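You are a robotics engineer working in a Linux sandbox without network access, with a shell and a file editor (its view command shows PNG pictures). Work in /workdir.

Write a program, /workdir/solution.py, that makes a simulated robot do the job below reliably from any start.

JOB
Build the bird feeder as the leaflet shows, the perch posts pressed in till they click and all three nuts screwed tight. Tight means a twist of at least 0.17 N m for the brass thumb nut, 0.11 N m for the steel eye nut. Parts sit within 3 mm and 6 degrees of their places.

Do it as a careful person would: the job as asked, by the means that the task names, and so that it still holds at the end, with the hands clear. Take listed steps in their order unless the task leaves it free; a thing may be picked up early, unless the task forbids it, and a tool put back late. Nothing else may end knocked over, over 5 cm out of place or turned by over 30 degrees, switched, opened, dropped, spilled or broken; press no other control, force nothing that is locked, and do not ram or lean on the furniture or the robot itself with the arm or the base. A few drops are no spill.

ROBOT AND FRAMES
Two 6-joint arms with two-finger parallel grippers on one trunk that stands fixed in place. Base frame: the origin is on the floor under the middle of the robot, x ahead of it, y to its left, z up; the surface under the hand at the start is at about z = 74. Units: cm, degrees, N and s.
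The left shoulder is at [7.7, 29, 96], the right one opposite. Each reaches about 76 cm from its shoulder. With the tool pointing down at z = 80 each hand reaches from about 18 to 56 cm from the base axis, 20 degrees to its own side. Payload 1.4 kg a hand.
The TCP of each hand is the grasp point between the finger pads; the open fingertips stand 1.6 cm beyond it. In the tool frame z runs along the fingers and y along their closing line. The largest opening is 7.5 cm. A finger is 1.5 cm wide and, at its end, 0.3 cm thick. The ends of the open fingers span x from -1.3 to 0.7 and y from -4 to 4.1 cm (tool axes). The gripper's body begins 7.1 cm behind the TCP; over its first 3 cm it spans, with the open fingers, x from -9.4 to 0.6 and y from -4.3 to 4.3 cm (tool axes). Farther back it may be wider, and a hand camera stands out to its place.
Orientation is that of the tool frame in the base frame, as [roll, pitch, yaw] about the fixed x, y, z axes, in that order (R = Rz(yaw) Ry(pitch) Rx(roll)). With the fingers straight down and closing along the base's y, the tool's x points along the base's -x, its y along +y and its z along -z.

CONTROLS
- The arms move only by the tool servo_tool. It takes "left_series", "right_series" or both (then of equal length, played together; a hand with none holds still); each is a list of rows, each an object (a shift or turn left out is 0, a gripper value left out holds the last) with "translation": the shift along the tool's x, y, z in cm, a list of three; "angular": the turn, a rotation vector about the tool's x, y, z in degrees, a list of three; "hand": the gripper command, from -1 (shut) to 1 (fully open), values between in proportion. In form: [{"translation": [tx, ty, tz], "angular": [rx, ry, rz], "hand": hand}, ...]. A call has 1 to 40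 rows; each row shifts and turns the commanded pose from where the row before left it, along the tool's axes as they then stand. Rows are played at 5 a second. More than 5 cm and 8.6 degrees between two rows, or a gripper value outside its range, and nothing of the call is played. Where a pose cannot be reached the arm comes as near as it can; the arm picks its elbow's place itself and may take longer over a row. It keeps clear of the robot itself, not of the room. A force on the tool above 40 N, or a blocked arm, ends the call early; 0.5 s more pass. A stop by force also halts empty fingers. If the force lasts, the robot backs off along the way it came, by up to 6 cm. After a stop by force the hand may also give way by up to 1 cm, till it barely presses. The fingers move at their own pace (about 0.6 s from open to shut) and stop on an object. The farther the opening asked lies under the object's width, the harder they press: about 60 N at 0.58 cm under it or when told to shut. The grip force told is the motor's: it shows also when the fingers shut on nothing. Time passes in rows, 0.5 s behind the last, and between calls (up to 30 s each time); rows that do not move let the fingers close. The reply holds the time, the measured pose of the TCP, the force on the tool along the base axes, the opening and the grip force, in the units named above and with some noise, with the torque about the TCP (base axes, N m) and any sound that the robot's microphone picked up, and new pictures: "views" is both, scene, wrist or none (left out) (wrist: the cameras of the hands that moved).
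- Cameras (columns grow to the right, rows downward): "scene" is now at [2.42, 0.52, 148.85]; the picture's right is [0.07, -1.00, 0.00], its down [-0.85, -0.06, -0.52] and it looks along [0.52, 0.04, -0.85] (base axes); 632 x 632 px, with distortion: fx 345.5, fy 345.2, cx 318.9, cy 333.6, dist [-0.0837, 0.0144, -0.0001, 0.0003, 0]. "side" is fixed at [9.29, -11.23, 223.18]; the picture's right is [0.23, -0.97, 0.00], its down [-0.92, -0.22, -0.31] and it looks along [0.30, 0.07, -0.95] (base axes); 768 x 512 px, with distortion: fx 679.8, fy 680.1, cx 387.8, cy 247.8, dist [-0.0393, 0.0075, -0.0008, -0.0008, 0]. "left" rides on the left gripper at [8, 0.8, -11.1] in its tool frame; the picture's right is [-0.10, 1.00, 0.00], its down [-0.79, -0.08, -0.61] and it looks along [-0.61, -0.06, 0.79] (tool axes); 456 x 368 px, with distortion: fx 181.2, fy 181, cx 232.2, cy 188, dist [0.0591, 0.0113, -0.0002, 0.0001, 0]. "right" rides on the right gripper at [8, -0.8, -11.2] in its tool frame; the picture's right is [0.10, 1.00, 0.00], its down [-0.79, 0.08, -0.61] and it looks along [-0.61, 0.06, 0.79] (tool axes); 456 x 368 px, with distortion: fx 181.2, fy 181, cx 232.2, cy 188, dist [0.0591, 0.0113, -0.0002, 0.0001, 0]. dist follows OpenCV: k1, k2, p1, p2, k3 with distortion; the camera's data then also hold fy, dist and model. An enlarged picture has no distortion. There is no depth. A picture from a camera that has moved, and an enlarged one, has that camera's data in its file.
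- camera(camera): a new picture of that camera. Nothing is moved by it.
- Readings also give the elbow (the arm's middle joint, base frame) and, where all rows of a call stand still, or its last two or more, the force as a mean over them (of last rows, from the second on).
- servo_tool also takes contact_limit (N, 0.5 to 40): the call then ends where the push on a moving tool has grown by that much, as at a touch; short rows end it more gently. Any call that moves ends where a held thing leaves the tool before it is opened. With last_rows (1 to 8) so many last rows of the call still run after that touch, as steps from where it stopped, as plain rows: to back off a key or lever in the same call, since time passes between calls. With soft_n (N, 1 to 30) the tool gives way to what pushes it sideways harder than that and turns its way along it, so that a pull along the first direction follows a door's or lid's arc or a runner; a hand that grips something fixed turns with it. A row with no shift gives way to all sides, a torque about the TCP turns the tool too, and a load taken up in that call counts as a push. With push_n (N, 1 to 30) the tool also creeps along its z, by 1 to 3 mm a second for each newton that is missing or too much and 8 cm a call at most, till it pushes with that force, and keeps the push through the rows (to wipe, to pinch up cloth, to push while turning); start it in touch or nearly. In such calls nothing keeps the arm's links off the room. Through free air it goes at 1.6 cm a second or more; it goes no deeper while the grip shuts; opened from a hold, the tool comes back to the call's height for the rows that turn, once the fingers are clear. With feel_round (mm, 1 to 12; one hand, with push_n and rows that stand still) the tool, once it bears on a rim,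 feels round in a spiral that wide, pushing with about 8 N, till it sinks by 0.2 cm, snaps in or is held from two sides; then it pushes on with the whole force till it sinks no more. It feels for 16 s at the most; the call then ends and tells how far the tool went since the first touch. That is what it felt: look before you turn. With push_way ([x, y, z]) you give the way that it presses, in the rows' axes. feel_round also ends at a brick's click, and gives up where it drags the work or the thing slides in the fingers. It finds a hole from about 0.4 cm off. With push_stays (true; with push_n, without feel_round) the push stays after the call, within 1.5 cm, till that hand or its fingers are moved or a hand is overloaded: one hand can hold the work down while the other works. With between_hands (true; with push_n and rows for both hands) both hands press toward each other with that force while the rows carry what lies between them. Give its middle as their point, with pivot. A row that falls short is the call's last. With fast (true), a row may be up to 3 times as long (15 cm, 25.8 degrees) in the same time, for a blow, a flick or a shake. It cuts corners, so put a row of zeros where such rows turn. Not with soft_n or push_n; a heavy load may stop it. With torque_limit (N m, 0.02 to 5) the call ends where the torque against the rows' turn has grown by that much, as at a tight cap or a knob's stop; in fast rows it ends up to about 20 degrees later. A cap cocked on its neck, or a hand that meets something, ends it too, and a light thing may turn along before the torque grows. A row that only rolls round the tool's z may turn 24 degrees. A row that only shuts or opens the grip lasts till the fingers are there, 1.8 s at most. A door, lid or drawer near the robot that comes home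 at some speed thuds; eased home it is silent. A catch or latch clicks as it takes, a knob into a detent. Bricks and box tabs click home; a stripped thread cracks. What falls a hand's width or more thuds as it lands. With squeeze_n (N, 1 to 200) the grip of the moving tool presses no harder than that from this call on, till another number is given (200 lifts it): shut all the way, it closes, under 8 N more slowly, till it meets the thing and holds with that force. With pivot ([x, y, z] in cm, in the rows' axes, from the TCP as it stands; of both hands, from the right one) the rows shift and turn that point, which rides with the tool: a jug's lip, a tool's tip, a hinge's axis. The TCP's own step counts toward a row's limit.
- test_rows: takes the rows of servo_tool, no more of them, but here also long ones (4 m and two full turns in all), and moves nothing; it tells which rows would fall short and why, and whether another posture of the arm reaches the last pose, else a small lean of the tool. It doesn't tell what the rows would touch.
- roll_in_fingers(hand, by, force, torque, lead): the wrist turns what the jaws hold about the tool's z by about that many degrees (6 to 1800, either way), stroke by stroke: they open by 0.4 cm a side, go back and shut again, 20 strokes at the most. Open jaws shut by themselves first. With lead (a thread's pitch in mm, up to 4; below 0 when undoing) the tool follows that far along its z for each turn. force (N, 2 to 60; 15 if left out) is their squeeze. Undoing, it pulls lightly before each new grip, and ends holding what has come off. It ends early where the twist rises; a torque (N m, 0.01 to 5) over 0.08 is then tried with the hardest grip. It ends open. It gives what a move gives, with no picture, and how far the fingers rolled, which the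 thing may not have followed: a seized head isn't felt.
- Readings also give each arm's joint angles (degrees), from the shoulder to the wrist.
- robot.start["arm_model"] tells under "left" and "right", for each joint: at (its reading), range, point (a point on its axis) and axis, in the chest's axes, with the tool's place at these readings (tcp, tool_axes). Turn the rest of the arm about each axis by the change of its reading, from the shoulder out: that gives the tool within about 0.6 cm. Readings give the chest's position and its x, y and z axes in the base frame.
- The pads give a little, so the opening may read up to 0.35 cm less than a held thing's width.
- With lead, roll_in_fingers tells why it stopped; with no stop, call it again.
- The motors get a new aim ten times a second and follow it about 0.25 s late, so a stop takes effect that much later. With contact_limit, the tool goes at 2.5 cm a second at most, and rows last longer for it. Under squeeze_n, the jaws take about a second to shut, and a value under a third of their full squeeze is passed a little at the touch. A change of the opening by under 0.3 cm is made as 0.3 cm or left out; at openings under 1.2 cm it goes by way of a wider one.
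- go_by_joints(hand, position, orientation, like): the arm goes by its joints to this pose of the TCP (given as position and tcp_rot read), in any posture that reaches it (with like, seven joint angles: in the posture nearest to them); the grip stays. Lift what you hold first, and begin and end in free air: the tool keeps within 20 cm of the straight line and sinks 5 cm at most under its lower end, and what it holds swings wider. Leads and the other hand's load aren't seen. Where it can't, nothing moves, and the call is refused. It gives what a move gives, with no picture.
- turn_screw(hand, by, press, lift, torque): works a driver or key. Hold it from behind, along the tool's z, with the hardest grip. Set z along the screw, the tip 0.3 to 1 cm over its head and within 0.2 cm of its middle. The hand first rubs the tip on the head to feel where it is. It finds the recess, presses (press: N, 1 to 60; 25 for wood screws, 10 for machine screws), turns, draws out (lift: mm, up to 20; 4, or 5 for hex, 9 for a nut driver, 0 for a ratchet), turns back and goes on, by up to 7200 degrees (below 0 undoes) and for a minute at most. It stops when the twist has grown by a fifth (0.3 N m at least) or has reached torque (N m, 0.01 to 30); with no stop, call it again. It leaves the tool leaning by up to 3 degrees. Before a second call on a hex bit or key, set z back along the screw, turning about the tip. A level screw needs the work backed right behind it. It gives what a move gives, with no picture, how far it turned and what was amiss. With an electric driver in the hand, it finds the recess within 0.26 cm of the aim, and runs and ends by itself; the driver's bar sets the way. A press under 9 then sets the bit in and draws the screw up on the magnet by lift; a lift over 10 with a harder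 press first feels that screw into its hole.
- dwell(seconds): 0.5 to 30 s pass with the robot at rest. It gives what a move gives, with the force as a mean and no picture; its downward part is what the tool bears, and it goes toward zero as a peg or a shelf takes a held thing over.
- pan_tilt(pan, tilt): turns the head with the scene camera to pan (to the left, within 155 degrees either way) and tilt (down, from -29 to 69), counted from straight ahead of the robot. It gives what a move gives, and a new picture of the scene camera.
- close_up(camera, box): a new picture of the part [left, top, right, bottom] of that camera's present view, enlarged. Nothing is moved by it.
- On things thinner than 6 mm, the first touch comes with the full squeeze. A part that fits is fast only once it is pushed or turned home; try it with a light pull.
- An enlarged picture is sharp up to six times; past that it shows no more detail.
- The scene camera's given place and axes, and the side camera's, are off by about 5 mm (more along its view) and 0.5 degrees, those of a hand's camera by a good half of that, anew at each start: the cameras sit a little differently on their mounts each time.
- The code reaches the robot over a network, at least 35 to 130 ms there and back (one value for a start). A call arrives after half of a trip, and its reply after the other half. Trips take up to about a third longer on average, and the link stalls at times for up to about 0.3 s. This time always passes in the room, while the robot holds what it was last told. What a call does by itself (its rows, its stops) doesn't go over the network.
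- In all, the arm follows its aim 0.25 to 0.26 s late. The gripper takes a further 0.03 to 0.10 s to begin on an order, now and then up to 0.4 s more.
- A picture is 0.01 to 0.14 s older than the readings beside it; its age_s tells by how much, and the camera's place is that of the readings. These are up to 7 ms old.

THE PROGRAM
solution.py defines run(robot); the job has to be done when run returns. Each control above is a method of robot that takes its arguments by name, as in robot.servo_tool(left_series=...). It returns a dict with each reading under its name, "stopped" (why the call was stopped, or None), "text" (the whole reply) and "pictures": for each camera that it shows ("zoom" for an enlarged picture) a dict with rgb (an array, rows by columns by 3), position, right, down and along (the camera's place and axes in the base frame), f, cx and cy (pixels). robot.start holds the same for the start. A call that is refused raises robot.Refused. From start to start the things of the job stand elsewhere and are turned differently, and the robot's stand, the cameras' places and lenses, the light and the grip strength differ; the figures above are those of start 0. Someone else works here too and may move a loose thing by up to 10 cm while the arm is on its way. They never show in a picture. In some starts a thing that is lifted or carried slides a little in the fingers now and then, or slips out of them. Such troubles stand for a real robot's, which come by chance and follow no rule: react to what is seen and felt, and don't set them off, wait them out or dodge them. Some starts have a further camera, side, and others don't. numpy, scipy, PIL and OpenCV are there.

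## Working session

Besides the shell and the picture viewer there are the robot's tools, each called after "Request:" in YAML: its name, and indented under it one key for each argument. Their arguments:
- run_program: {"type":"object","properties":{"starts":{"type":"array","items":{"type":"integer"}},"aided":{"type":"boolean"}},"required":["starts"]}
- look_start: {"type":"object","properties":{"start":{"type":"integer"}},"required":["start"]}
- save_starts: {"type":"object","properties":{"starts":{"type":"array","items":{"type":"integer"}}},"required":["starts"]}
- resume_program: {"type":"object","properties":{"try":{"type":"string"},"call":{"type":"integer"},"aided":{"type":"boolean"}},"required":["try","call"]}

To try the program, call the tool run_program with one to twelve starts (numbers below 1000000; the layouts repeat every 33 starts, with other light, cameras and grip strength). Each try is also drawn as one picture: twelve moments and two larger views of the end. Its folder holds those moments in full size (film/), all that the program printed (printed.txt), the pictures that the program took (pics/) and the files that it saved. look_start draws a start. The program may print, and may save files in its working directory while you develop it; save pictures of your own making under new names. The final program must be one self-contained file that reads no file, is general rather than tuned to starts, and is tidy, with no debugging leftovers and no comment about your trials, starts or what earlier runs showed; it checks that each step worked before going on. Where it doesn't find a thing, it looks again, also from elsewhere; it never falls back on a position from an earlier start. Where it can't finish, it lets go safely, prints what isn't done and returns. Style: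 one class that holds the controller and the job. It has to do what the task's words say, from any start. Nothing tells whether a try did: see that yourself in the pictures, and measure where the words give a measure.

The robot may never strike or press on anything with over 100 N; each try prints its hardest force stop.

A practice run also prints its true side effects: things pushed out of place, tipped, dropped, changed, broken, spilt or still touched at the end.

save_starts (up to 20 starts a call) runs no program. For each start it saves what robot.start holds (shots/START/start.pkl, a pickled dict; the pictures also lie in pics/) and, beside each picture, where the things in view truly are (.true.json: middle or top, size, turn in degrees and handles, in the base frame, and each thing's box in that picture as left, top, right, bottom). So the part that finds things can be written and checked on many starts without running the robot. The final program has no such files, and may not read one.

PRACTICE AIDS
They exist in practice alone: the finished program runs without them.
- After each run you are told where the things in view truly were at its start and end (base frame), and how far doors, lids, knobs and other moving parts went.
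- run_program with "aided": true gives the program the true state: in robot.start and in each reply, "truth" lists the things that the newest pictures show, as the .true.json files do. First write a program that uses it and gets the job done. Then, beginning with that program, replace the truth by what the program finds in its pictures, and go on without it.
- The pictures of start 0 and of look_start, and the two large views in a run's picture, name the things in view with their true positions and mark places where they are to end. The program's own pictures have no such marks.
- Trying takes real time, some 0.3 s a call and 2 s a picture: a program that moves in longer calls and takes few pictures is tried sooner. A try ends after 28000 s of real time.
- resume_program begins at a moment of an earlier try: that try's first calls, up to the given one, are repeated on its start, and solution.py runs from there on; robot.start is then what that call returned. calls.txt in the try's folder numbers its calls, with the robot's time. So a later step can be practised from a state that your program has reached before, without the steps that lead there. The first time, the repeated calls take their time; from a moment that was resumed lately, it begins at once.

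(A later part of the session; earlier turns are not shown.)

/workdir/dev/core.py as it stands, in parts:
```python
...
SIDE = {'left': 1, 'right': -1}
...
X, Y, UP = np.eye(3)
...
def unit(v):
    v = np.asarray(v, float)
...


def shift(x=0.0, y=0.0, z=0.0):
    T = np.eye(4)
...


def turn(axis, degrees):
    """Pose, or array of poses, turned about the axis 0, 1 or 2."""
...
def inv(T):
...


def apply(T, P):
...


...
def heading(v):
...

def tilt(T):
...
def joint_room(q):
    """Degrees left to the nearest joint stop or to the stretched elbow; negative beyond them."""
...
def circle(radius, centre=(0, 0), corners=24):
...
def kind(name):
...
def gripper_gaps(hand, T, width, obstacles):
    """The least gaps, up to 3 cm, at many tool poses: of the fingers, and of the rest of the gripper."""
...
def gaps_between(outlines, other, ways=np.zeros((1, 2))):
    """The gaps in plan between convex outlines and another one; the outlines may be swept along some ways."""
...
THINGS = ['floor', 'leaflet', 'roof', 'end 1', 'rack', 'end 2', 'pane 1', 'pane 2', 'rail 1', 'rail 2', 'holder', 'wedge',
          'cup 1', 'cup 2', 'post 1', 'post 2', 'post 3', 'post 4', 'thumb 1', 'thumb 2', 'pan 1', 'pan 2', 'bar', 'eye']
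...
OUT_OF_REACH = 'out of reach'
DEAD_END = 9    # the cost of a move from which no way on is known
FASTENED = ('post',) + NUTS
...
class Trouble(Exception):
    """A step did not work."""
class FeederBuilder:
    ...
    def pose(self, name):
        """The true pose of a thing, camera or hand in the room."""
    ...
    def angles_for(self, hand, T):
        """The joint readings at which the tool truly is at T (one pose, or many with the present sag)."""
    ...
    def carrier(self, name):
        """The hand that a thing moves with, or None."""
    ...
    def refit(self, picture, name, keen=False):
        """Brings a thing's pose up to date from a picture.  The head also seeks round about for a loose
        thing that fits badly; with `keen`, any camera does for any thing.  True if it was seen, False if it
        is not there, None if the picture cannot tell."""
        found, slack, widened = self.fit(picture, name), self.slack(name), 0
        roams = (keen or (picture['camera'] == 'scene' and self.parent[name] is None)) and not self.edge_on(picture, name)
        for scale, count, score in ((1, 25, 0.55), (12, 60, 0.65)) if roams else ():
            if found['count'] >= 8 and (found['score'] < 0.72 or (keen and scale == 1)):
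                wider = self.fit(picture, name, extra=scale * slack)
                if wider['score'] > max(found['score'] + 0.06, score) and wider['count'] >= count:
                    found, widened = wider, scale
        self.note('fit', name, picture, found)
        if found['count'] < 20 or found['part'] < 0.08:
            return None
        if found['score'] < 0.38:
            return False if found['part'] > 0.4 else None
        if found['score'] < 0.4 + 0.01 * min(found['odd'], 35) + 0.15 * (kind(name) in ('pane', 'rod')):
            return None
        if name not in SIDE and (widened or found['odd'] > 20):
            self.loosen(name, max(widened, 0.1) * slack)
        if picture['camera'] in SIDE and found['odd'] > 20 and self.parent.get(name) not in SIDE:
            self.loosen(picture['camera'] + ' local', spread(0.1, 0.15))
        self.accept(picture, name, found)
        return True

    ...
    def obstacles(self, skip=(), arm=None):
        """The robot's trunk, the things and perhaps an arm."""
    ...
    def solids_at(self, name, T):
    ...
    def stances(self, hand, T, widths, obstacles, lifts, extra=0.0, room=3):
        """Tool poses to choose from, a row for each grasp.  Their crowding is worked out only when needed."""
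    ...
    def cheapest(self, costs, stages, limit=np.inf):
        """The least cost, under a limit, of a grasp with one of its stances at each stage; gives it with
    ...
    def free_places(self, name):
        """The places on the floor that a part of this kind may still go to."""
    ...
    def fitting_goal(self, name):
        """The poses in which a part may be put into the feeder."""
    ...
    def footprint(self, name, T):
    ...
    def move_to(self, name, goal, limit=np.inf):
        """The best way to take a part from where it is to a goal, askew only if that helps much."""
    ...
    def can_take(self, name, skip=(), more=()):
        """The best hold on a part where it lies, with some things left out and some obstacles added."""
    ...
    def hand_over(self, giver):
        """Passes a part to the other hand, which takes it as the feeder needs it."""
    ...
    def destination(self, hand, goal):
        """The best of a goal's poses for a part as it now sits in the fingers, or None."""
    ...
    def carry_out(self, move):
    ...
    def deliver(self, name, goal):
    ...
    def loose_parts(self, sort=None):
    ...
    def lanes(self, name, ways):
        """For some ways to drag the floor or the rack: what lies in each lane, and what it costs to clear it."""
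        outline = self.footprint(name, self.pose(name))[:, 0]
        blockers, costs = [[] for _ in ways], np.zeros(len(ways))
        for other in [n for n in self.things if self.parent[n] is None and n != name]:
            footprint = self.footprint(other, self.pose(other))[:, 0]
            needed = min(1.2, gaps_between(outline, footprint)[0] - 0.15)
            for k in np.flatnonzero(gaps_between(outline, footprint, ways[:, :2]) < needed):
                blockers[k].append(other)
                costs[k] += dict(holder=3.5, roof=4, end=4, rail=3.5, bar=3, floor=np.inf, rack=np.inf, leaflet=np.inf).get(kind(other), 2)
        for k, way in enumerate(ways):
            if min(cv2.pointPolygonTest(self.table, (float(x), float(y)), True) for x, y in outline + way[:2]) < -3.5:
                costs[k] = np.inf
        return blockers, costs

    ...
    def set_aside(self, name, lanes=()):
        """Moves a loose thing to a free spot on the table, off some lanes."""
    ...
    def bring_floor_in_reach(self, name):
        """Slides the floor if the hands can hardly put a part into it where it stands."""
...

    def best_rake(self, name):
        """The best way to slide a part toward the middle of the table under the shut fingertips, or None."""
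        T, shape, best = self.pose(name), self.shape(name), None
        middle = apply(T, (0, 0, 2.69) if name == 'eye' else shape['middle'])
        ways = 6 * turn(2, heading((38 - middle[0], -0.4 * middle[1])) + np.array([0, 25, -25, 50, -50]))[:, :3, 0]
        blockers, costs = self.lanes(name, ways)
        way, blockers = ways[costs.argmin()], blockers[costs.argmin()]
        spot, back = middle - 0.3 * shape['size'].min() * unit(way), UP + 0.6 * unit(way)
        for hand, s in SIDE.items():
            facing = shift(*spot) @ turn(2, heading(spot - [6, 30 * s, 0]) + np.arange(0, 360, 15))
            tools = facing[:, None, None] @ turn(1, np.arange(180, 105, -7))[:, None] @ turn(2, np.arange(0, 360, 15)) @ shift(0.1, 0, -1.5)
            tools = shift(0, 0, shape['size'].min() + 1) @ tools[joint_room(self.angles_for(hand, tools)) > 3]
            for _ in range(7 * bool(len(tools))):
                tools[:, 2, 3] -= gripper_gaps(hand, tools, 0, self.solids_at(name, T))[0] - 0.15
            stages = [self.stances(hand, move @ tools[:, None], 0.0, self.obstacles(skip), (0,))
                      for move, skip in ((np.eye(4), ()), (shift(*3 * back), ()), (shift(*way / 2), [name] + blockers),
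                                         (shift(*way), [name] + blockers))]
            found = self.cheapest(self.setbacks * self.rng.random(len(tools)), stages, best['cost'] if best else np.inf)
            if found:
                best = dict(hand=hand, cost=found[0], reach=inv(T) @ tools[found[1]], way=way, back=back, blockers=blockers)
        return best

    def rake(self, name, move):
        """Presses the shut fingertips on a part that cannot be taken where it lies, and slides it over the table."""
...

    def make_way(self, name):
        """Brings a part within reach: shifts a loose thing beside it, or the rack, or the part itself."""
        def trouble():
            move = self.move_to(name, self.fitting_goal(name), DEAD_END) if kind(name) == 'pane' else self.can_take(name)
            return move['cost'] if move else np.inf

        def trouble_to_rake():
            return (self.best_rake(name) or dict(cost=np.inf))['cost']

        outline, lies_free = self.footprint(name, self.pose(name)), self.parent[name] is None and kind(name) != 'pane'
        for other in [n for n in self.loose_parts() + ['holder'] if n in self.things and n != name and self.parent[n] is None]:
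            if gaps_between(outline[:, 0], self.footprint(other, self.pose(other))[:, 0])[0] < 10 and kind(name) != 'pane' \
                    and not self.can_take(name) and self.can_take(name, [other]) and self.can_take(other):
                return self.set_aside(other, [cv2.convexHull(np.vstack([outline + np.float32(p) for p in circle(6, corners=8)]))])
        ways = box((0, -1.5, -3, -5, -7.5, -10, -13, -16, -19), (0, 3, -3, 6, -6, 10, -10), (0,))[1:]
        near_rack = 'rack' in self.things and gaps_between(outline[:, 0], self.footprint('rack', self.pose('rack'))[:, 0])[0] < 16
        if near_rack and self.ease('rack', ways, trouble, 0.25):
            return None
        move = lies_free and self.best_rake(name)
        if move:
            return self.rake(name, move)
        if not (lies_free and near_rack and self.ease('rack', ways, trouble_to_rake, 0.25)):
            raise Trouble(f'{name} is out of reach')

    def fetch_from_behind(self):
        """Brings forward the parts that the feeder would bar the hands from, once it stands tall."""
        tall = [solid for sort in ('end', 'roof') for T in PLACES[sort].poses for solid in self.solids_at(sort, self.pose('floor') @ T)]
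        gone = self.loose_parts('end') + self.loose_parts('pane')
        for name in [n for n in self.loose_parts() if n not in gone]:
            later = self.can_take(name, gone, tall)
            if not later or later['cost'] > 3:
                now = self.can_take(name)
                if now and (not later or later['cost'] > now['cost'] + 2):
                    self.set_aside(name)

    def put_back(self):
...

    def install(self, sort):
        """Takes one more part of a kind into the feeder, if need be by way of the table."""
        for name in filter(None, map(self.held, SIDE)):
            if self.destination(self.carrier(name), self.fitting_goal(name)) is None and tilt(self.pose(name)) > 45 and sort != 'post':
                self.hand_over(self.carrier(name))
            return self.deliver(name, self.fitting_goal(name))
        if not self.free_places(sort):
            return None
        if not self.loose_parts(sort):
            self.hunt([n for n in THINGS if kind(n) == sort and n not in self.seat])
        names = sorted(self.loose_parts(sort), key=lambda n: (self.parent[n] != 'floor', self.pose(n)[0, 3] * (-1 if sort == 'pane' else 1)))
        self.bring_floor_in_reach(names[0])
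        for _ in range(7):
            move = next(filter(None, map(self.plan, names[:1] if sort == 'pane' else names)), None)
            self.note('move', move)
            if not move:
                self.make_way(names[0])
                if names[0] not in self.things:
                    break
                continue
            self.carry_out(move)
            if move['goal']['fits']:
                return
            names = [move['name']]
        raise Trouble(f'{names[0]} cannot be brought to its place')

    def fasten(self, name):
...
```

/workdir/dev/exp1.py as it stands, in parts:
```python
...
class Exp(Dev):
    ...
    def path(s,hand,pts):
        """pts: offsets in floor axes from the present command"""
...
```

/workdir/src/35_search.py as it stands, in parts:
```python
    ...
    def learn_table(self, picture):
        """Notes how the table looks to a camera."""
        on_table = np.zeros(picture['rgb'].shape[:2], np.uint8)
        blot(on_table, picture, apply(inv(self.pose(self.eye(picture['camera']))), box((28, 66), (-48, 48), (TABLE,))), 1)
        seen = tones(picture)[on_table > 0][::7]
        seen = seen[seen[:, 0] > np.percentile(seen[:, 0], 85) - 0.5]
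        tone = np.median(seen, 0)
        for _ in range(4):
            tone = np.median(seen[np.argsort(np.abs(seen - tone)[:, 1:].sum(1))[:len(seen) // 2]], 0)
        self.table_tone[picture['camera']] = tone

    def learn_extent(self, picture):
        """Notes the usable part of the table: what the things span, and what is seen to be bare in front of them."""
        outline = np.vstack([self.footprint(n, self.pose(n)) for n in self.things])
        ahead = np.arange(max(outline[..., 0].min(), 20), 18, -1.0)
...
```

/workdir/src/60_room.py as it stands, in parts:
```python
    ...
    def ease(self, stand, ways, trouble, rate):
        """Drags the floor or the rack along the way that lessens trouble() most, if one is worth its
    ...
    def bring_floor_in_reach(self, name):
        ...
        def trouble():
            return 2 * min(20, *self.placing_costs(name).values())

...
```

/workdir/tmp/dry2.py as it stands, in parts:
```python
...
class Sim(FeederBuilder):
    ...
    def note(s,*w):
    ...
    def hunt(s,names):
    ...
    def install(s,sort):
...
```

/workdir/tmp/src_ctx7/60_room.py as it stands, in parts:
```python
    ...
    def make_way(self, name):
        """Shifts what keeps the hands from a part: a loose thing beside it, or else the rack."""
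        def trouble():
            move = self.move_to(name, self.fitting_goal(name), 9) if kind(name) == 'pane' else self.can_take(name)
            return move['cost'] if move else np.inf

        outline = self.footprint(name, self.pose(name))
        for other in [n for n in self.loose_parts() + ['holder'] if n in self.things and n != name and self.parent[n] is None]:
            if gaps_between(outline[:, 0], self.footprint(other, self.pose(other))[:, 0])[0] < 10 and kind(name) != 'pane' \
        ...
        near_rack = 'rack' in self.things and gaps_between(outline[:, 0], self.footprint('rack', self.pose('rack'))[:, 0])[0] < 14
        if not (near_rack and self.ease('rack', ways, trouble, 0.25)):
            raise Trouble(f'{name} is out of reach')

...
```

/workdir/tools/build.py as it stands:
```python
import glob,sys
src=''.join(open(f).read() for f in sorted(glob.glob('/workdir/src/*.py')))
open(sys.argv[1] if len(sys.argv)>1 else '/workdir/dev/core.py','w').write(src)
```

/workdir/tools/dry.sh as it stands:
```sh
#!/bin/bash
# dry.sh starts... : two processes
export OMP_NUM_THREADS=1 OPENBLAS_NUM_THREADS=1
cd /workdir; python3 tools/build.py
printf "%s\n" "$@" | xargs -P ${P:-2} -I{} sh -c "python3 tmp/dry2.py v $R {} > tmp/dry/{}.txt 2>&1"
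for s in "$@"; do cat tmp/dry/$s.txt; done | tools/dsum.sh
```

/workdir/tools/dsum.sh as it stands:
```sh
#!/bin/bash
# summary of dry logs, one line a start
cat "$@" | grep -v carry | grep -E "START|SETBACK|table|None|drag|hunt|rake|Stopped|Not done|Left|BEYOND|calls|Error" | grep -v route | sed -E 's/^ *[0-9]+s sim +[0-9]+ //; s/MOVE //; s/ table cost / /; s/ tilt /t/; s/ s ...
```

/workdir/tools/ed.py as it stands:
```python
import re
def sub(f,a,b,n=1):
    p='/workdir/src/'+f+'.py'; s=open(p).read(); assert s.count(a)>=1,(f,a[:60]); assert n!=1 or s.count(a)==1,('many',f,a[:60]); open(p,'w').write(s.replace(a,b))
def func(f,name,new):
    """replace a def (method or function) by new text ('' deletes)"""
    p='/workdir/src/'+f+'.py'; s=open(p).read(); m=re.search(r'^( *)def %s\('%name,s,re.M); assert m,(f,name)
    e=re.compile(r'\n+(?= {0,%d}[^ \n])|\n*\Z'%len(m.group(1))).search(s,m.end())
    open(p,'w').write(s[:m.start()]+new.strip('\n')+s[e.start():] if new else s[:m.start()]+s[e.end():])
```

```bash
cd /workdir && cat > tmp/e1.py <<'E'
import sys; sys.path.insert(0,'tools')
from ed import *
func('60_room','best_rake','''    def hold_cost(self, name, way=(0, 0, 0), skip=()):
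        """The cost of the best hold on a part, were it shifted some way."""
        T = self.value[name]
        self.value[name] = shift(*way) @ T
        hold = self.can_take(name, skip)
        self.value[name] = T
        return hold['cost'] if hold else 20

    def best_rake(self, name):
        """The best way to slide a part toward the middle of the table under the shut fingertips, or None."""
        T, shape, best = self.pose(name), self.shape(name), None
        if self.parent[name] or kind(name) in ('pane', 'end'):
            return None
        middle = apply(T, (0, 0, 2.69) if name == 'eye' else shape['middle'])
        ways = turn(2, heading((38 - middle[0], -0.4 * middle[1])) + np.array([0, 30, -30, 60, -60]))[:, :3, 0]
        ways = np.vstack([6 * ways, 3 * ways])
        blockers, costs = self.lanes(name, ways)
        costs += [0.1 * k + self.hold_cost(name, ways[k], blockers[k]) if cost < np.inf else 0 for k, cost in enumerate(costs)]
        way, blockers = ways[costs.argmin()], blockers[costs.argmin()]
        spot, back = middle - 0.3 * shape['size'].min() * unit(way), UP + 0.6 * unit(way)
        for hand, s in SIDE.items() if costs.min() < np.inf else ():
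            facing = shift(*spot) @ turn(2, heading(spot - [6, 30 * s, 0]) + np.arange(0, 360, 15))
            tools = facing[:, None, None] @ turn(1, np.arange(180, 105, -7))[:, None] @ turn(2, np.arange(0, 360, 15)) @ shift(0.1, 0, -1.5)
            tools = shift(0, 0, shape['size'].min() + 1) @ tools[joint_room(self.angles_for(hand, tools)) > 3]
            for _ in range(7 * bool(len(tools))):
                tools[:, 2, 3] -= gripper_gaps(hand, tools, 0, self.solids_at(name, T))[0] - 0.15
            gone = [name] + blockers
            stages = [self.stances(hand, shift(*off) @ tools[:, None], 0.0, self.obstacles(skip), (0,))
                      for off, skip in ((0 * back, ()), (3 * back, ()), (way / 2, gone), (way, gone))]
            found = self.cheapest(self.setbacks * self.rng.random(len(tools)), stages, best['cost'] if best else np.inf)
            if found:
                best = dict(hand=hand, cost=found[0], reach=inv(T) @ tools[found[1]], way=way, back=back, blockers=blockers, then=costs.min())
        return best
''')
sub('60_room',"""    def make_way(self, name):""","""    def draw_near(self, name):
        \"\"\"Rakes a part that can hardly be taken, if that makes it easier.  True if it did.\"\"\"
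        cost = self.hold_cost(name)
        move = cost > max(6.3 - self.setbacks, 4) and self.best_rake(name)
        helps = bool(move) and move['then'] < cost - 1.5
        if helps:
            self.rake(name, move)
        return helps

    def make_way(self, name):""")
sub('60_room',"""        outline, lies_free = self.footprint(name, self.pose(name)), self.parent[name] is None and kind(name) != 'pane'
""","""        outline = self.footprint(name, self.pose(name))
""")
sub('60_room',"""        move = lies_free and self.best_rake(name)
""","""        move = self.best_rake(name)
""")
sub('60_room',"""if not (lies_free and near_rack and""","""if not (near_rack and""")
sub('60_room',"""            later = self.can_take(name, gone, tall)
            if not later or later['cost'] > 3:
                now = self.can_take(name)
                if now and (not later or later['cost'] > now['cost'] + 2):
                    self.set_aside(name)
""","""            for _ in range(4):
                later = (self.can_take(name, gone, tall) or dict(cost=20))['cost']
                if later < 6 or not self.draw_near(name):
                    break
            if later > 3 and later > self.hold_cost(name) + 2:
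                self.set_aside(name)
""")
func('70_job','install','''    def install(self, sort):
        """Takes one more part of a kind into the feeder, if need be by way of the table."""
        for name in filter(None, map(self.held, SIDE)):
            if self.destination(self.carrier(name), self.fitting_goal(name)) is None and tilt(self.pose(name)) > 45 and sort != 'post':
                self.hand_over(self.carrier(name))
            return self.deliver(name, self.fitting_goal(name))
        if not self.free_places(sort):
            return None
        if not self.loose_parts(sort):
            self.hunt([n for n in THINGS if kind(n) == sort and n not in self.seat])
        names = sorted(self.loose_parts(sort), key=lambda n: (self.parent[n] != 'floor', self.pose(n)[0, 3] * (-1 if sort == 'pane' else 1)))
        self.bring_floor_in_reach(names[0])
        for _ in range(9):
            move = next(filter(None, map(self.plan, names[:1] if sort == 'pane' else names)), None)
            self.note('move', move)
            names = [move['name'] if move else names[0]]
            if not move:
                self.make_way(names[0])
            elif not self.draw_near(names[0]):
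                self.carry_out(move)
                if move['goal']['fits']:
                    return None
            if names[0] not in self.things:
                break
        raise Trouble(f'{names[0]} cannot be brought to its place')
''')
sub('37_watch',"""        if found['count'] < 20 or found['part'] < 0.08:
            return None
        if found['score'] < 0.38:
            return False if found['part'] > 0.4 else None
        if found['score'] < 0.4 +""","""        if found['count'] < 20 or found['part'] < 0.08:
            return None
        score = found['score'] + 0.13 * (name == 'eye')    # bright steel takes the colour of what is behind it
        if score < 0.38:
            return False if found['part'] > 0.4 else None
        if score < 0.4 +""")
E
python3 tmp/e1.py; python3 tools/build.py; grep -n "def hunt" -B2 -A32 src/35_search.py; cat tmp/dry2.py
```

```text
215-        return found
216-
217:    def hunt(self, names):
218-        """Looks for one of some things: from the head, then with the hands, first where the head cannot see."""
219-        self.take_stock()
220-        points, blind = self.table_points()
221-        worth, views = np.where(blind, 1, 0.03), []
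222-        for _ in range(14):
223-            if any(n in self.things for n in names):
224-                return
225-            views = views or self.viewpoints(points)
226-            hand, q, seen = max(views, key=lambda view: worth[view[2]].sum())
227-            self.park(OTHER[hand])
228-            self.go(hand, q, 7.5)
229-            self.look_around(hand)
230-            best = points[seen & (worth >= 0.5 * worth[seen].max())]
231-            for side in (best[best[:, 1] <= np.median(best[:, 1])], best[best[:, 1] > np.median(best[:, 1])]):
232-                picture = self.zoom(hand, side, 4)
233-                if picture is not None:
234-                    self.search_thoroughly(picture, THINGS)
235-                    self.note('hunted', picture)
236-            worth[seen] *= 0.01
237-        raise Trouble(f'no {kind(names[0])} is to be seen')
"""kinematic dry run: no pictures"""
import sys; args=sys.argv[1:]; sys.argv=sys.argv[:1]; __name__='x'
sys.path.insert(0,'/workdir/dev')
from rig import *
import glob
def load(st):
    b=FeederBuilder.__new__(FeederBuilder); b.__dict__.update(pickle.load(open(glob.glob('/workdir/runs/03[12]_start%d/snap*.pkl'%st)[0],'rb'))); return b
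import traceback
class KR:
    class Refused(Exception): pass
    def __init__(s,b): s.b=b; s.T={h:links(h,PARK)[-1] for h in SIDE}; s.w={h:7.5 for h in SIDE}; s.t=0; s.n=0; s.turned=0; s.pz=0
    def rep(s,stopped=None,text=''):
        r=dict(stopped=stopped,text=text,t=s.t)
        for h in SIDE:
            r.update({h+'_position':s.T[h][:3,3].tolist(),h+'_tcp_rot':Rotation.from_matrix(s.T[h][:3,:3]).as_euler('xyz',degrees=True),h+'_width':s.w[h],h+'_force':[0,0,0],h+'_ft_torque':[0,0,0],h+'_finger_force':0,h+'_joint angles':[0]*7})
        return r
    def go_by_joints(s,**a): return s.rep()
    def servo_tool(s,**a):
        s.n+=1; text=''; st=None; caller=[f.name for f in traceback.extract_stack()]
        for h in SIDE:
            R=a.get(h+'_series',[]); s.t+=0.2*len(R)+0.6*bool(R)
            for r in R:
                k=3 if a.get('fast') else 1
                if np.linalg.norm(r['translation'])>5*k or np.linalg.norm(r['angular'])>8.6*k or not np.isfinite(r['translation']+r['angular']).all(): raise s.Refused('row %s in %s'%(r,caller[-6:]))
                if 'torque_limit' in a and 'tighten' in caller:
                    s.turned+=abs(r['angular'][2])
                    if s.turned>2000: st='the torque grew'; break
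                s.T[h]=s.T[h]@step(np.r_[r['translation'],np.array(r['angular'])*DEG])
                if joint_room(joint_angles(h,s.T[h]))<-6: print('   BEYOND',caller[-6:],joint_angles(h,s.T[h]))
                if 'hand' in r: s.w[h]=3.75*(r['hand']+1) if r['hand']>-1 else s.b.ew
        if 'press_post' in caller and 'close_on' not in caller: text='heard: snap'
        if 'start_nut' in caller: s.turned=0
        return s.rep(st,text)
class Sim(FeederBuilder):
    def out(s,*w): print('  %4.0fs sim %4.0f'%(time.time()-s.t0,s.robot.t),*w,flush=True)
    def note(s,*w):
        if w[0]=='setback': s.out('SETBACK',w[1],[(f.name) for f in traceback.extract_tb(w[1].__traceback__)[1:]] if isinstance(w[1],Trouble) else traceback.format_exc())
        if w[0]=='snap' or (w[0]=='setback' and not s.setbacks): pickle.dump({k:v for k,v in s.__dict__.items() if k not in('robot','begin','learn_hands')},open('/workdir/tmp/dry/%s%d.pkl'%('last' if w[0]=='snap' else 'bad',s.st),'wb'))
        if w[0]=='setback':
            if s.setbacks>=2: raise KeyboardInterrupt
        if w[0]=='move' and V: s.out(str(say(w[1])).split(' to ')[0])
        if w[0] in('drag','relay','rake'): s.out(*w[:3 if w[0]=='relay' else 9])
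        if w[0]=='route' and w[1] and (V or not w[2]):
            if not w[2]: s.out('carry',w[1],'RRT')
            else: P=s.tools_at(s.carrier(w[1]),np.array(w[2]))[:,:3,3]; s.out('   carry',w[1],'n',len(P),'z %.0f %.0f %.0f'%(P[0,2],P[:,2].max(),P[-1,2]),'xmin %.0f'%P[:,0].min())
    def inspect(s,c,n,*a,**k): s.pics+=1; return True
    def sight(s,*a): s.pics+=1; return True
    def look_around(s,h): s.pics+=1
    def take_stock(s):
        for h in SIDE: s.park(h)
    def hunt(s,names):
        n=names[0]; t=time.time(); P,bl=s.table_points(); v=s.viewpoints(P); s.out('hunt',n,len(P),bl.sum(),len(v),max(x[2][bl].sum() for x in v),'%.1fs'%(time.time()-t)); s.things.append(n); s.seated(n,s.free_places(n)[0],spread(.1,1)); s.fast.add(n); raise StopIteration
    def install(s,sort):
        try: FeederBuilder.install(s,sort)
        except StopIteration: pass
    def route(s,h,a,g,w,o,l,m):
        t=time.time(); r=FeederBuilder.route(s,h,a,g,w,o,l,m); t=time.time()-t
        if t>1.5: s.out('route %.1fs'%t,m,r is not None,h,np.round(a),np.round(g),s.held(h),[f.name for f in traceback.extract_stack()][-6:-2])
        return r
    def close_on(s,m): s.ew=m['width']-0.05; FeederBuilder.close_on(s,m)
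def ldry(n):
    b=FeederBuilder.__new__(FeederBuilder); b.__dict__.update(pickle.load(open('/workdir/tmp/dry/%s.pkl'%n,'rb'))); return b
V=args[0]=='v'
R=args[V]=='r'
for st in map(int,args[V+R:]):
    b=load(st)
    if R: b=ldry('last%d'%st); b.__class__=Sim; b.t0=time.time(); b.robot=KR(b); b.robot.T=dict(b.reading); b.call('go_by_joints'); b.command=dict(b.reading); b.begin=b.learn_hands=lambda:None; print('START',st,'resumed'); b.build(); continue
    b; b.__class__=Sim; b.t0=time.time(); b.seat={n:b.value[n] for n in b.things if kind(n)=='rod'}; b.robot=KR(b); b.pics=0; b.st=st
    b.call('go_by_joints'); b.command=dict(b.reading)
    print('START',st,np.round(b.pose('floor')[:2,3]))
    b.begin=lambda:None; b.learn_hands=lambda:None
    with contextlib.suppress(KeyboardInterrupt): b.build()
    b.out('calls',b.robot.n,'pics',b.pics)
```

```bash
cd /workdir && W=700 tools/dry.sh 5 6 12 2
```

```text
START 5 [47. 6.]: pan 2 right 2.8 w4.0t0s0; drag floor [-7. -3. 0.] ; post 1 right 3.5 w1.6t0s0; post 3 right 4.1 w1.6t15s0; post 2 right 6.6 w1.6t40s0; post 4 right 5.2 w1.6t40s15; end 1 right 1.5 w1.8t20s0; None; drag rack [-1.5 0. 0. ] ; thumb 2 left 4.0 w2.5t40s0; None; rake eye right 2.857978323303963 [-5.94 0.88 0. ] 56.0; eye right 18.2 w3.2t45s24; calls 634 pics 556;
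START 6 [53. 3.]: drag floor [0. 4. 0.] ; pan 1 left 4.1 w4.0t0s0; drag floor [-12. -3. 0.] ; post 4 right 3.0 w1.6t0s0; post 1 right 3.5 w1.6t0s0; post 3 right 3.7 w1.6t0s0; cup 1 right 1.5 w4.8t40s0; rake eye right 1.1574269165504518 [-6. 0.24 0. ] 35.0; end 2 right 2.2 w1.8t30s0; None; drag rack [-10. 0. 0.] ; thumb 2 right 3.8 w2.5t40s0; drag rack [10.04 0. 0. ] ; calls 667 pics 587;
START 12 [66. 10.]: drag floor [-13. 0. 0.] ; pan 2 right 2.3 w4.0t15s0; pan 1 left 4.9 w4.0t30s0; drag floor [-11. -3. 0.] ; post 2 right 5.9 w1.6t35s0; hunt post 4; cup 1 right 1.1 w4.8t0s0; end 1 right 2.7 w1.8t40s0; None; drag rack [-16. 0. 0.] ; thumb 2 right 2.4 w2.5t0s0; drag rack [15.99 -0.01 0. ] ; calls 720 pics 614;
START 2 [43. 15.]: drag floor [-3. -5. 0.] ; post 2 right 3.0 w1.6t0s0; post 1 right 3.5 w1.6t0s0; post 3 left 7.3 w4.0t40s0; None; drag rack [-1.5 0. 0. ] ; post 4 left 11.3 w1.6t50s17; post 4 right 3.8 w1.6t40s0; cup 2 right 0.3 w4.8t0s0; thumb 1 right 2.4 w2.5t0s0; thumb 2 left 5.4 w2.5t35s0; calls 603 pics 540;
```

```bash
cd /workdir && cat > tmp/e1.py <<'E'
import sys; sys.path.insert(0,'tools')
from ed import *
func('60_room','draw_near','')
func('60_room','make_way','''    def make_way(self, name):
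        """Helps a part that can hardly be taken: shifts a loose thing beside it, or the rack, or the part
        itself.  True if it did."""
        def trouble(skip=()):
            if kind(name) == 'pane':
                return (self.move_to(name, self.fitting_goal(name), DEAD_END) or dict(cost=NO_WAY))['cost']
            return self.hold_cost(name, skip=skip)

        def trouble_to_rake():
            return (self.best_rake(name) or dict(cost=NO_WAY))['cost']

        def near(other, gap):
            return other in self.things and other != name and gaps_between(outline[:, 0], self.footprint(other, self.pose(other))[:, 0])[0] < gap

        now, outline = trouble(), self.footprint(name, self.pose(name))
        if now < max(6.3 - self.setbacks, 4):
            return False
        for other in self.loose_parts() + ['holder'] if kind(name) != 'pane' else ():
            if near(other, 10) and not self.parent[other] and trouble([other]) + self.hold_cost(other) < now - 2:
                self.set_aside(other, [cv2.convexHull(np.vstack([outline + np.float32(p) for p in circle(6, corners=8)]))])
                return True
        ways = box((0, -1.5, -3, -5, -7.5, -10, -13, -16, -19), (0, 3, -3, 6, -6, 10, -10), (0,))[1:]
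        if near('rack', 16) and self.ease('rack', ways, trouble, 0.25):
            return True
        move = self.best_rake(name)
        if move and (now == NO_WAY or move['then'] < now - 1.5):
            self.rake(name, move)
            return True
        return now == NO_WAY and near('rack', 16) and self.ease('rack', ways, trouble_to_rake, 0.25)
''')
sub('60_room',"return hold['cost'] if hold else 20","return hold['cost'] if hold else NO_WAY")
sub('60_room',"dict(cost=20))['cost']","dict(cost=NO_WAY))['cost']")
sub('60_room',"not self.draw_near(name)","not self.make_way(name)")
sub('60_room',"2 * min(20, *self","2 * min(NO_WAY, *self")
sub('30_class',"DEAD_END = 9    # the cost of a move from which no way on is known","DEAD_END, NO_WAY = 9, 20    # the costs of a move from which no way on is known, and of one that cannot be made")
sub('70_job',"""            if not move:
                self.make_way(names[0])
            elif not self.draw_near(names[0]):
                self.carry_out(move)
                if move['goal']['fits']:
                    return None
            if names[0] not in self.things:
                break
""","""            if (not move or move['cost'] > 4) and self.make_way(names[0]) and names[0] in self.things:
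                continue
            if not move or names[0] not in self.things:
                break
            self.carry_out(move)
            if move['goal']['fits']:
                return None
""")
E
python3 tmp/e1.py;  grep -n -B3 -A3 "def make_way" src/60_room.py | head; W=700 tools/dry.sh 5 6 12 2
```

```text
173-        self.lift(hand, 3)
174-        self.take_stock()
175-
176:    def make_way(self, name):
177-        """Helps a part that can hardly be taken: shifts a loose thing beside it, or the rack, or the part
178-        itself.  True if it did."""
179-        def trouble(skip=()):

START 5 [47. 6.]: pan 2 right 2.8 w4.0t0s0; drag floor [-7. -3. 0.] ; post 1 right 3.5 w1.6t0s0; post 3 right 4.1 w1.6t15s0; post 2 right 6.6 w1.6t40s0; post 4 right 5.2 w1.6t40s15; drag rack [ 0. -6. 0.] ; rake eye right 3.2799754635141776 [-5.94 0.88 0. ] 56.0; rake eye right 1.2182426113150553 [-5.92 0.97 0. ] 35.0; end 1 right 1.4 w1.8t10s0; None; drag rack [-1.5 0. 0. ] ; thumb 2 left 4.0 w2.5t40s0; drag rack [1.55 6. 0. ] ; calls 652 pics 568;
START 6 [53. 3.]: drag floor [0. 4. 0.] ; pan 1 left 4.1 w4.0t0s0; drag floor [-12. -3. 0.] ; post 4 right 3.0 w1.6t0s0; post 1 right 3.5 w1.6t0s0; post 3 right 3.7 w1.6t0s0; cup 1 right 1.5 w4.8t40s0; rake eye right 1.1574269165504518 [-6. 0.24 0. ] 35.0; end 2 right 2.2 w1.8t30s0; None; drag rack [-10. 0. 0.] ; thumb 2 right 2.3 w2.5t0s0; drag rack [10.05 0. 0. ] ; calls 666 pics 588;
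START 12 [66. 10.]: drag floor [-13. 0. 0.] ; pan 2 right 2.3 w4.0t15s0; pan 1 left 4.9 w4.0t30s0; drag floor [-11. -3. 0.] ; post 2 right 5.9 w1.6t35s0; hunt post 4; cup 1 right 1.1 w4.8t0s0; end 1 right 2.7 w1.8t40s0; None; drag rack [-16. 0. 0.] ; thumb 2 right 2.4 w2.5t0s0; drag rack [15.99 -0.01 0. ] ; calls 720 pics 614;
START 2 [43. 15.]: drag floor [-3. -5. 0.] ; post 2 right 3.0 w1.6t0s0; post 1 right 3.5 w1.6t0s0; post 3 left 7.3 w4.0t40s0; None; drag rack [-1.5 0. 0. ] ; post 4 left 11.3 w1.6t50s17; post 4 right 3.8 w1.6t40s0; cup 2 right 0.3 w4.8t0s0; thumb 1 right 2.4 w2.5t0s0; thumb 2 left 5.4 w2.5t35s0; calls 603 pics 540;
```

```bash
cd /workdir && tools/mk.py - 0 "b.build()"; cat > tools/res.sh <<'E'
#!/bin/bash
# res.sh RUNNO : summary of a batch
cd /workdir; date
for d in runs/$1_start*; do echo "== $d $(grep SNAP $d/out.txt | tail -1 | cut -d' ' -f2- | grep -oE 't=[0-9]+ wall [0-9]+')"; grep -E "SETBACK|Stopped|Not done|built|undone|Error|s rake|s drag |hunted" $d/out.txt | sed -E "s/\('([a-z_]+)', [0-9]+\)/\1/g; s/; the commanded pose.*one//; s/np.float64//" | cut -c1-${W:-190}; done
E
chmod +x tools/res.sh
```

```text
(no output)
```

Request:
run_program:
  starts: [5,12,1,16]

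```text
start 5: the program ran to its end; ended at 649 s after 516 calls; force stops 0; side effects: none; picture: runs/036_start5/film.png
truly, at the start (base frame, cm): feeder floor middle [47.5, 5.5, 82.5], turned -94.0 degrees; seed wedge middle [32.3, 11.3, 75.8], turned -92.0 degrees; steel seed pan middle [31.8, -4.8, 74.9], turned -78.0 degrees; blue water cup middle [34.6, -15.7, 75.5], turned -123.0 degrees; perch rail middle [39.1, 35.9, 74.5], turned -86.0 degrees; hopper end middle [57.7, -18.2, 80.8], turned -90.0 degrees; clear hopper pane middle [54.9, -28.8, 78.4], turned -90.0 degrees; steel seed pan middle [40.1, -46.6, 74.9], turned -176.0 degrees; blue water cup middle [33.5, -25.7, 75.5], turned -39.0 degrees; perch rail middle [48.1, 39.1, 74.5], turned -86.0 degrees; hopper end middle [57.7, -39.4, 80.8], turned 90.0 degrees; clear hopper pane middle [60.5, -28.8, 78.4], turned -90.0 degrees; green feeder roof middle [59.9, 44.0, 76.7], turned 85.0 degrees; hanger bar middle [32.0, 29.9, 74.8], turned -83.0 degrees; green perch post middle [41.0, -26.3, 74.8], turned -9.0 degrees; green perch post middle [67.3, -11.3, 74.8], turned -8.0 degrees
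truly, at the end (base frame, cm): feeder floor middle [41.2, 0.6, 82.5], turned -95.0 degrees; seed wedge middle [41.3, 0.7, 76.8], turned -95.0 degrees; steel seed pan middle [36.3, 1.0, 75.9], turned -94.0 degrees; blue water cup middle [34.5, -16.3, 75.5], turned -120.0 degrees; perch rail middle [39.1, 35.9, 74.5], turned -86.0 degrees; hopper end middle [57.7, -18.2, 80.8], turned -90.0 degrees; clear hopper pane middle [54.9, -28.8, 78.4], turned -90.0 degrees; steel seed pan middle [46.1, 0.2, 75.9], turned -94.0 degrees; blue water cup middle [33.5, -25.7, 75.5], turned -39.0 degrees; perch rail middle [48.1, 39.1, 74.5], turned -86.0 degrees; hopper end middle [57.7, -39.4, 80.8], turned 90.0 degrees; clear hopper pane middle [60.5, -28.8, 78.4], turned -90.0 degrees; green feeder roof middle [59.9, 44.0, 76.7], turned 85.0 degrees; hanger bar middle [32.0, 29.9, 74.8], turned -83.0 degrees; green perch post middle [32.2, -8.7, 77.1], turned 118.0 degrees; green perch post middle [46.9, 8.9, 76.6], turned 24.0 degrees

start 12: the program ran to its end; ended at 1116 s after 832 calls; force stops 0; side effects: none; picture: runs/036_start12/film.png
truly, at the start (base frame, cm): feeder floor middle [66.7, 10.4, 82.5], turned 92.0 degrees; seed wedge middle [47.4, 22.5, 75.8], turned -8.0 degrees; steel seed pan middle [46.0, 7.5, 74.9], turned 7.0 degrees; blue water cup middle [41.0, -28.1, 75.5], turned 178.0 degrees; perch rail middle [49.1, 38.3, 74.5], turned -97.0 degrees; hopper end middle [68.6, -11.2, 80.8], turned -89.0 degrees; clear hopper pane middle [66.0, -21.8, 78.4], turned -89.0 degrees; steel seed pan middle [47.2, -15.6, 74.9], turned 80.0 degrees; blue water cup middle [55.4, -36.4, 75.5], turned -92.0 degrees; perch rail middle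 [53.7, 39.5, 74.5], turned -90.0 degrees; hopper end middle [69.0, -32.3, 80.8], turned 91.0 degrees; clear hopper pane middle [71.6, -21.7, 78.4], turned -89.0 degrees; green feeder roof middle [64.4, 47.2, 76.7], turned 89.0 degrees; hanger bar middle [42.2, 40.2, 74.8], turned -101.0 degrees; green perch post middle [79.0, -38.6, 74.8], turned 162.0 degrees; green perch post middle [48.2, -6.2, 74.8], turned -178.0 degrees
truly, at the end (base frame, cm): feeder floor middle [43.2, 3.4, 82.5], turned 93.0 degrees; seed wedge middle [43.3, 3.5, 76.8], turned 92.0 degrees; steel seed pan middle [48.2, 3.8, 75.9], turned -87.0 degrees; blue water cup middle [41.0, -28.1, 75.5], turned 178.0 degrees; perch rail middle [49.1, 38.3, 74.5], turned -97.0 degrees; hopper end middle [69.0, -1.4, 80.8], turned -91.0 degrees; clear hopper pane middle [66.1, -12.0, 78.4], turned -91.0 degrees; steel seed pan middle [38.3, 3.1, 75.9], turned 93.0 degrees; blue water cup middle [55.4, -36.4, 75.5], turned -92.0 degrees; perch rail middle [53.7, 39.5, 74.5], turned -90.0 degrees; hopper end middle [68.8, -22.4, 80.8], turned 89.0 degrees; clear hopper pane middle [71.7, -12.1, 78.4], turned -91.0 degrees; green feeder roof middle [64.4, 47.2, 76.7], turned 89.0 degrees; hanger bar middle [42.2, 40.2, 74.8], turned -101.0 degrees; green perch post middle [84.9, -27.6, 74.8], turned 58.0 degrees; green perch post middle [35.5, -6.9, 77.1], turned -13.0 degrees

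start 1: the program ran to its end; ended at 196 s after 148 calls; force stops 0; side effects: none; picture: runs/036_start1/film.png
truly, at the start (base frame, cm): feeder floor middle [37.6, 0.6, 82.5], turned -91.0 degrees; seed wedge middle [17.8, 12.9, 75.8], turned -93.0 degrees; steel seed pan middle [22.5, -10.3, 74.9], turned -100.0 degrees; blue water cup middle [30.8, -48.1, 75.5], turned 59.0 degrees; perch rail middle [29.7, 31.5, 74.5], turned -92.0 degrees; hopper end middle [47.1, -22.7, 80.8], turned -89.0 degrees; clear hopper pane middle [44.4, -33.3, 78.4], turned -89.0 degrees; steel seed pan middle [24.1, -24.0, 74.9], turned -71.0 degrees; blue water cup middle [27.8, -39.6, 75.5], turned 51.0 degrees; perch rail middle [38.3, 34.6, 74.5], turned -98.0 degrees; hopper end middle [47.4, -43.9, 80.8], turned 91.0 degrees; clear hopper pane middle [50.0, -33.3, 78.4], turned -89.0 degrees; green feeder roof middle [60.7, 27.7, 76.7], turned 68.0 degrees; hanger bar middle [24.1, 23.0, 74.8], turned -96.0 degrees; green perch post middle [56.0, -6.4, 74.8], turned 33.0 degrees; green perch post middle [19.1, -47.4, 74.8], turned 57.0 degrees
truly, at the end (base frame, cm): feeder floor middle [37.6, 0.6, 82.5], turned -91.0 degrees; seed wedge middle [17.8, 12.9, 75.8], turned -93.0 degrees; steel seed pan middle [22.5, -10.3, 74.9], turned -100.0 degrees; blue water cup middle [30.8, -48.1, 75.5], turned 59.0 degrees; perch rail middle [29.7, 31.5, 74.5], turned -92.0 degrees; hopper end middle [47.1, -22.7, 80.8], turned -89.0 degrees; clear hopper pane middle [44.4, -33.3, 78.4], turned -89.0 degrees; steel seed pan middle [24.1, -24.0, 74.9], turned -71.0 degrees; blue water cup middle [27.8, -39.6, 75.5], turned 51.0 degrees; perch rail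 middle [38.3, 34.6, 74.5], turned -98.0 degrees; hopper end middle [47.4, -43.9, 80.8], turned 91.0 degrees; clear hopper pane middle [50.0, -33.3, 78.4], turned -89.0 degrees; green feeder roof middle [60.7, 27.7, 76.7], turned 68.0 degrees; hanger bar middle [45.0, 28.7, 74.8], turned -100.0 degrees; green perch post middle [56.0, -6.4, 74.8], turned 33.0 degrees; green perch post middle [19.1, -47.4, 74.8], turned 57.0 degrees

start 16: the program ran to its end; ended at 1800 s after 1412 calls; force stops 1, the hardest at 51 N; side effects: gr feeder floor on the floor; gr wedge on the floor; gr seed pan0 on the floor; gr water0 on the floor; gr perch0 on the floor; gr gable0 on the floor; picture: runs/036_start16/film.png
truly, at the start (base frame, cm): feeder floor middle [45.7, 2.9, 82.5], turned 177.0 degrees; seed wedge middle [26.7, 22.0, 75.8], turned 103.0 degrees; steel seed pan middle [50.3, 22.6, 74.9], turned -19.0 degrees; blue water cup middle [30.6, -44.6, 75.5], turned -120.0 degrees; perch rail middle [33.5, 39.5, 74.5], turned -90.0 degrees; hopper end middle [52.7, -13.2, 80.8], turned -90.0 degrees; clear hopper pane middle [49.9, -23.8, 78.4], turned -90.0 degrees; steel seed pan middle [25.9, -15.3, 74.9], turned 100.0 degrees; blue water cup middle [57.9, -40.7, 75.5], turned -90.0 degrees; perch rail middle [38.8, 38.4, 74.5], turned -93.0 degrees; hopper end middle [52.7, -34.4, 80.8], turned 90.0 degrees; clear hopper pane middle [55.5, -23.8, 78.4], turned -90.0 degrees; green feeder roof middle [51.6, 42.2, 76.7], turned -77.0 degrees; hanger bar middle [27.3, 42.9, 74.8], turned -72.0 degrees; green perch post middle [27.7, -28.2, 74.8], turned 7.0 degrees; green perch post middle [25.9, 6.8, 74.8], turned 87.0 degrees
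truly, at the end (base frame, cm): feeder floor middle [10.2, 31.4, 7.5], turned 167.0 degrees; seed wedge middle [10.5, 32.7, 4.1], turned 167.0 degrees; steel seed pan middle [0.4, 27.6, 0.9], turned -12.0 degrees; blue water cup middle [30.2, -13.7, 2.3], turned -136.0 degrees; perch rail middle [8.2, 30.7, 0.5], turned -6.0 degrees; hopper end middle [2.8, 32.2, 8.5], turned -13.0 degrees; clear hopper pane middle [9.7, 29.1, 5.0], turned 167.0 degrees; steel seed pan middle [11.9, 34.5, 10.7], turned -12.0 degrees; blue water cup middle [-10.5, 46.6, 1.5], turned -43.0 degrees; perch rail middle [24.9, 38.5, 0.5], turned 136.0 degrees; hopper end middle [17.3, 28.9, 8.1], turned 166.0 degrees; clear hopper pane middle [10.6, 33.5, 10.4], turned 168.0 degrees; green feeder roof middle [10.9, 34.4, 4.8], turned 167.0 degrees; hanger bar middle [11.5, 37.0, 2.4], turned 167.0 degrees; green perch post middle [17.8, 20.0, 4.6], turned -150.0 degrees; green perch post middle [-1.7, 24.4, 5.2], turned 47.0 degrees
```

```bash
cd /workdir && tools/res.sh 036
```

```text
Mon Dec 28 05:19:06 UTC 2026
== runs/036_start1 t=196 wall 443
hunted; missing ['wedge']
hunted; missing []
#62 45s rake wedge left 1.1847282071004537 [ 5.8  -1.55  0.  ] 35.0
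#83 86s SETBACK out of reach [install, make_way, rake, travel, go, insist]
#96 92s rake wedge right 1.3664434835341135 [ 5.8  -1.53  0.  ] 35.0
#97 110s SETBACK out of reach [install, make_way, rake, travel, go, insist]
#110 120s rake wedge right 1.1875450059769412 [5.79 1.58 0.  ] 28.0
#114 138s SETBACK out of reach [install, make_way, rake, insist]
#127 147s rake wedge right 1.433930561313552 [5.79 1.58 0.  ] 35.0
#131 164s SETBACK out of reach [install, make_way, rake, insist]
#144 175s rake wedge right 1.2661332710510587 [ 5.8  -1.53  0.  ] 28.0
#148 196s SETBACK out of reach [install, make_way, rake, insist]
    elif w[0]=='setback': print('#%d %.0fs SETBACK'%(s.robot.n,s.robot.t),w[1],[(f.name,f.lineno) for f in traceback.extract_tb(w[1].__traceback__)[1:]] if isinstance(w[1],Trouble) else trac
AssertionError: enough
== runs/036_start12 t=1060 wall 1967
#124 133s drag floor [-13.   0.   0.] ('floor', 'left', (4.807618607656609))
#294 349s drag floor [-10.  -7.   0.] ('pan 2', 'left', (4.603184207243575))
hunted; missing ['post 4']
hunted; missing ['post 4']
hunted; missing []
hunted; missing []
#504 595s drag rack [0. 3. 0.] ('end 2', 'right', (1.0211273870381525))
#523 623s rake post 4 right 6.321800711399141 [-5.6   2.16  0.  ] 70.0
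#531 638s raked None [1.6, -0.9, -1.2]
#544 648s drag rack [0. 3. 0.] ('end 2', 'right', (1.0052389752643485))
#562 683s rake post 4 right 3.494460801666901 [-5.61  2.13  0.  ] 63.0
#569 697s raked None [2.6, 0.5, -1.0]
#581 705s rake post 4 right 3.056443416273468 [-5.91 -1.06  0.  ] 56.0
#592 732s raked None [2.0, -0.4, -0.5]
#604 742s rake post 4 right 3.067718294342902 [-5.91 -1.06  0.  ] 56.0
#612 765s raked None [1.2, -0.6, -0.2]
#624 774s rake post 4 right 3.019867266055381 [-5.91 -1.06  0.  ] 56.0
#631 796s raked None [3.0, -0.4, -0.2]
#643 806s rake post 4 right 3.0158597845456905 [-5.91 -1.05  0.  ] 56.00000000000003
#652 830s raked None [2.2, -0.2, -0.7]
#664 839s rake post 4 right 2.842511631976115 [-5.91 -1.03  0.  ] 56.0
#672 861s raked None [2.5, -0.9, -1.3]
#683 871s SETBACK post 4 cannot be brought to its place [install]
#694 875s rake post 4 right 3.393972259588056 [-5.91 -1.02  0.  ] 56.0
#702 897s raked None [2.8, 0.0, -1.7]
#714 906s rake post 4 right 4.230471732495435 [-5.9  -1.11  0.  ] 63.0
#722 930s raked None [4.0, -0.5, -1.3]
#735 938s drag rack [0. 3. 0.] ('end 2', 'right', (1.2023799117470904))
#754 974s rake post 4 right 5.781335709102566 [-5.85 -1.33  0.  ] 70.0
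#762 988s raked None [2.7, 0.1, -1.8]
#774 996s rake post 4 right 5.797651803543605 [-5.85 -1.33  0.  ] 70.0
#783 1024s raked None [4.0, -0.5, -2.9]
#798 1033s SETBACK post 4 cannot be brought to its place [install]
#810 1060s SETBACK post 4 cannot be brought to its place [install]
#821 1060s SETBACK post 4 cannot be brought to its place [install]
#832 1060s SETBACK post 4 cannot be brought to its place [install]
    elif w[0]=='setback': print('#%d %.0fs SETBACK'%(s.robot.n,s.robot.t),w[1],[(f.name,f.lineno) for f in traceback.extract_tb(w[1].__traceback__)[1:]] if isinstance(w[1],Trouble) else trac
AssertionError: enough
== runs/036_start16 t=1775 wall 3679
#60 61s SETBACK stopped in row 1 (left hand): the held thing left the tool [install, carry_out, deliver, fit_in, bring_over, insist]
#63 72s SETBACK a part slipped out of the fingers [recover, take_stock, park, go, play]
#82 80s rake wedge right 0.5063564289333464 [-5.9  -1.11  0.  ] 20.99999999999997
#91 134s raked None [1.7, 2.9, 1.1]
#103 141s rake wedge left 0.45171636740080756 [-5.85 -1.32  0.  ] 13.999999999999972
#107 185s SETBACK wedge is not where it was [install, make_way, rake, make_sure]
#128 197s rake wedge right 0.19575135245357456 [-5.91 -1.01  0.  ] 14.000000000000028
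#137 251s raked None [4.4, -0.3, 3.6]
#149 258s rake wedge right 0.4226671955021326 [-5.89 -1.15  0.  ] 13.999999999999972
#158 308s raked None [2.7, 0.0, 2.7]
#170 315s rake wedge right 0.24488594277628162 [-5.9  -1.07  0.  ] 14.0
#180 367s raked None [4.1, -0.4, 5.1]
#192 375s rake wedge left 0.14621090276791845 [-3.95  4.52  0.  ] 0.0
#201 424s raked None [2.3, -1.1, 0.4]
#213 431s rake wedge left 0.10010769734888988 [-5.7   1.86  0.  ] 7.000000000000028
#222 481s raked None [3.8, 0.7, 4.9]
#294 563s SETBACK pan 2 does not sit in its place [install, carry_out, deliver, fit_in, check_seat]
#337 614s SETBACK pan 2 does not sit in its place [install, carry_out, deliver, fit_in, check_seat]
#407 689s SETBACK pan 1 does not sit in its place [install, carry_out, deliver, fit_in, check_seat]
#468 750s drag floor [-9.  1.  0.] ('pan 2', 'left', (2.344672779153727))
hunted; missing ['cup 2']
hunted; missing ['cup 2']
hunted; missing ['cup 2']
hunted; missing ['cup 2']
hunted; missing []
hunted; missing []
#1250 1647s SETBACK stopped in row 5 (right hand): the held thing left the tool [install, carry_out, pick, lift_out, lift, insist]
#1348 1762s SETBACK out of reach [install, carry_out, deliver, fit_in, start_nut, insist]
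#1350 1770s SETBACK stopped in row 27 (left hand): the force on the tool passed its limit at 51 N (the readings are from after the stop) [recover, take_stock, park, go, insist]
#1403 1775s SETBACK the floor is not to be seen [install, deliver, fit_in, start_nut, bring_over, follow]
#1412 1775s SETBACK the floor is not to be seen [recover, take_stock, follow]
    elif w[0]=='setback': print('#%d %.0fs SETBACK'%(s.robot.n,s.robot.t),w[1],[(f.name,f.lineno) for f in traceback.extract_tb(w[1].__traceback__)[1:]] if isinstance(w[1],Trouble) else trac
AssertionError: enough
== runs/036_start5 t=631 wall 1216
#154 180s drag floor [-6. -3.  0.] ('pan 1', 'right', (4.468350070904079))
#342 448s SETBACK stopped in row 22 (left hand): the held thing left the tool [install, carry_out, deliver, fit_in, bring_over, hover, travel, go, insist]
#424 547s rake post 2 left 0.002632480273039082 [-0.31 -5.99  0.  ] 0.0
#431 560s raked None [-1.0, 1.0, 1.3]
#442 567s rake post 2 left 0.04770462949553931 [-0.3  -5.99  0.  ] 6.999999999999972
#450 588s raked None [-3.9, 2.0, 0.8]
#461 597s rake post 2 left 0.004830827176659709 [-0.36 -5.99  0.  ] 8.537736562175269e-07
#468 617s raked None [-1.4, 4.0, 0.1]
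#479 624s SETBACK post 2 cannot be brought to its place [install]
#489 631s SETBACK post 2 cannot be brought to its place [install]
#498 631s SETBACK post 2 cannot be brought to its place [install]
#507 631s SETBACK post 2 cannot be brought to its place [install]
#516 631s SETBACK post 2 cannot be brought to its place [install]
    elif w[0]=='setback': print('#%d %.0fs SETBACK'%(s.robot.n,s.robot.t),w[1],[(f.name,f.lineno) for f in traceback.extract_tb(w[1].__traceback__)[1:]] if isinstance(w[1],Trouble) else trac
AssertionError: enough
```

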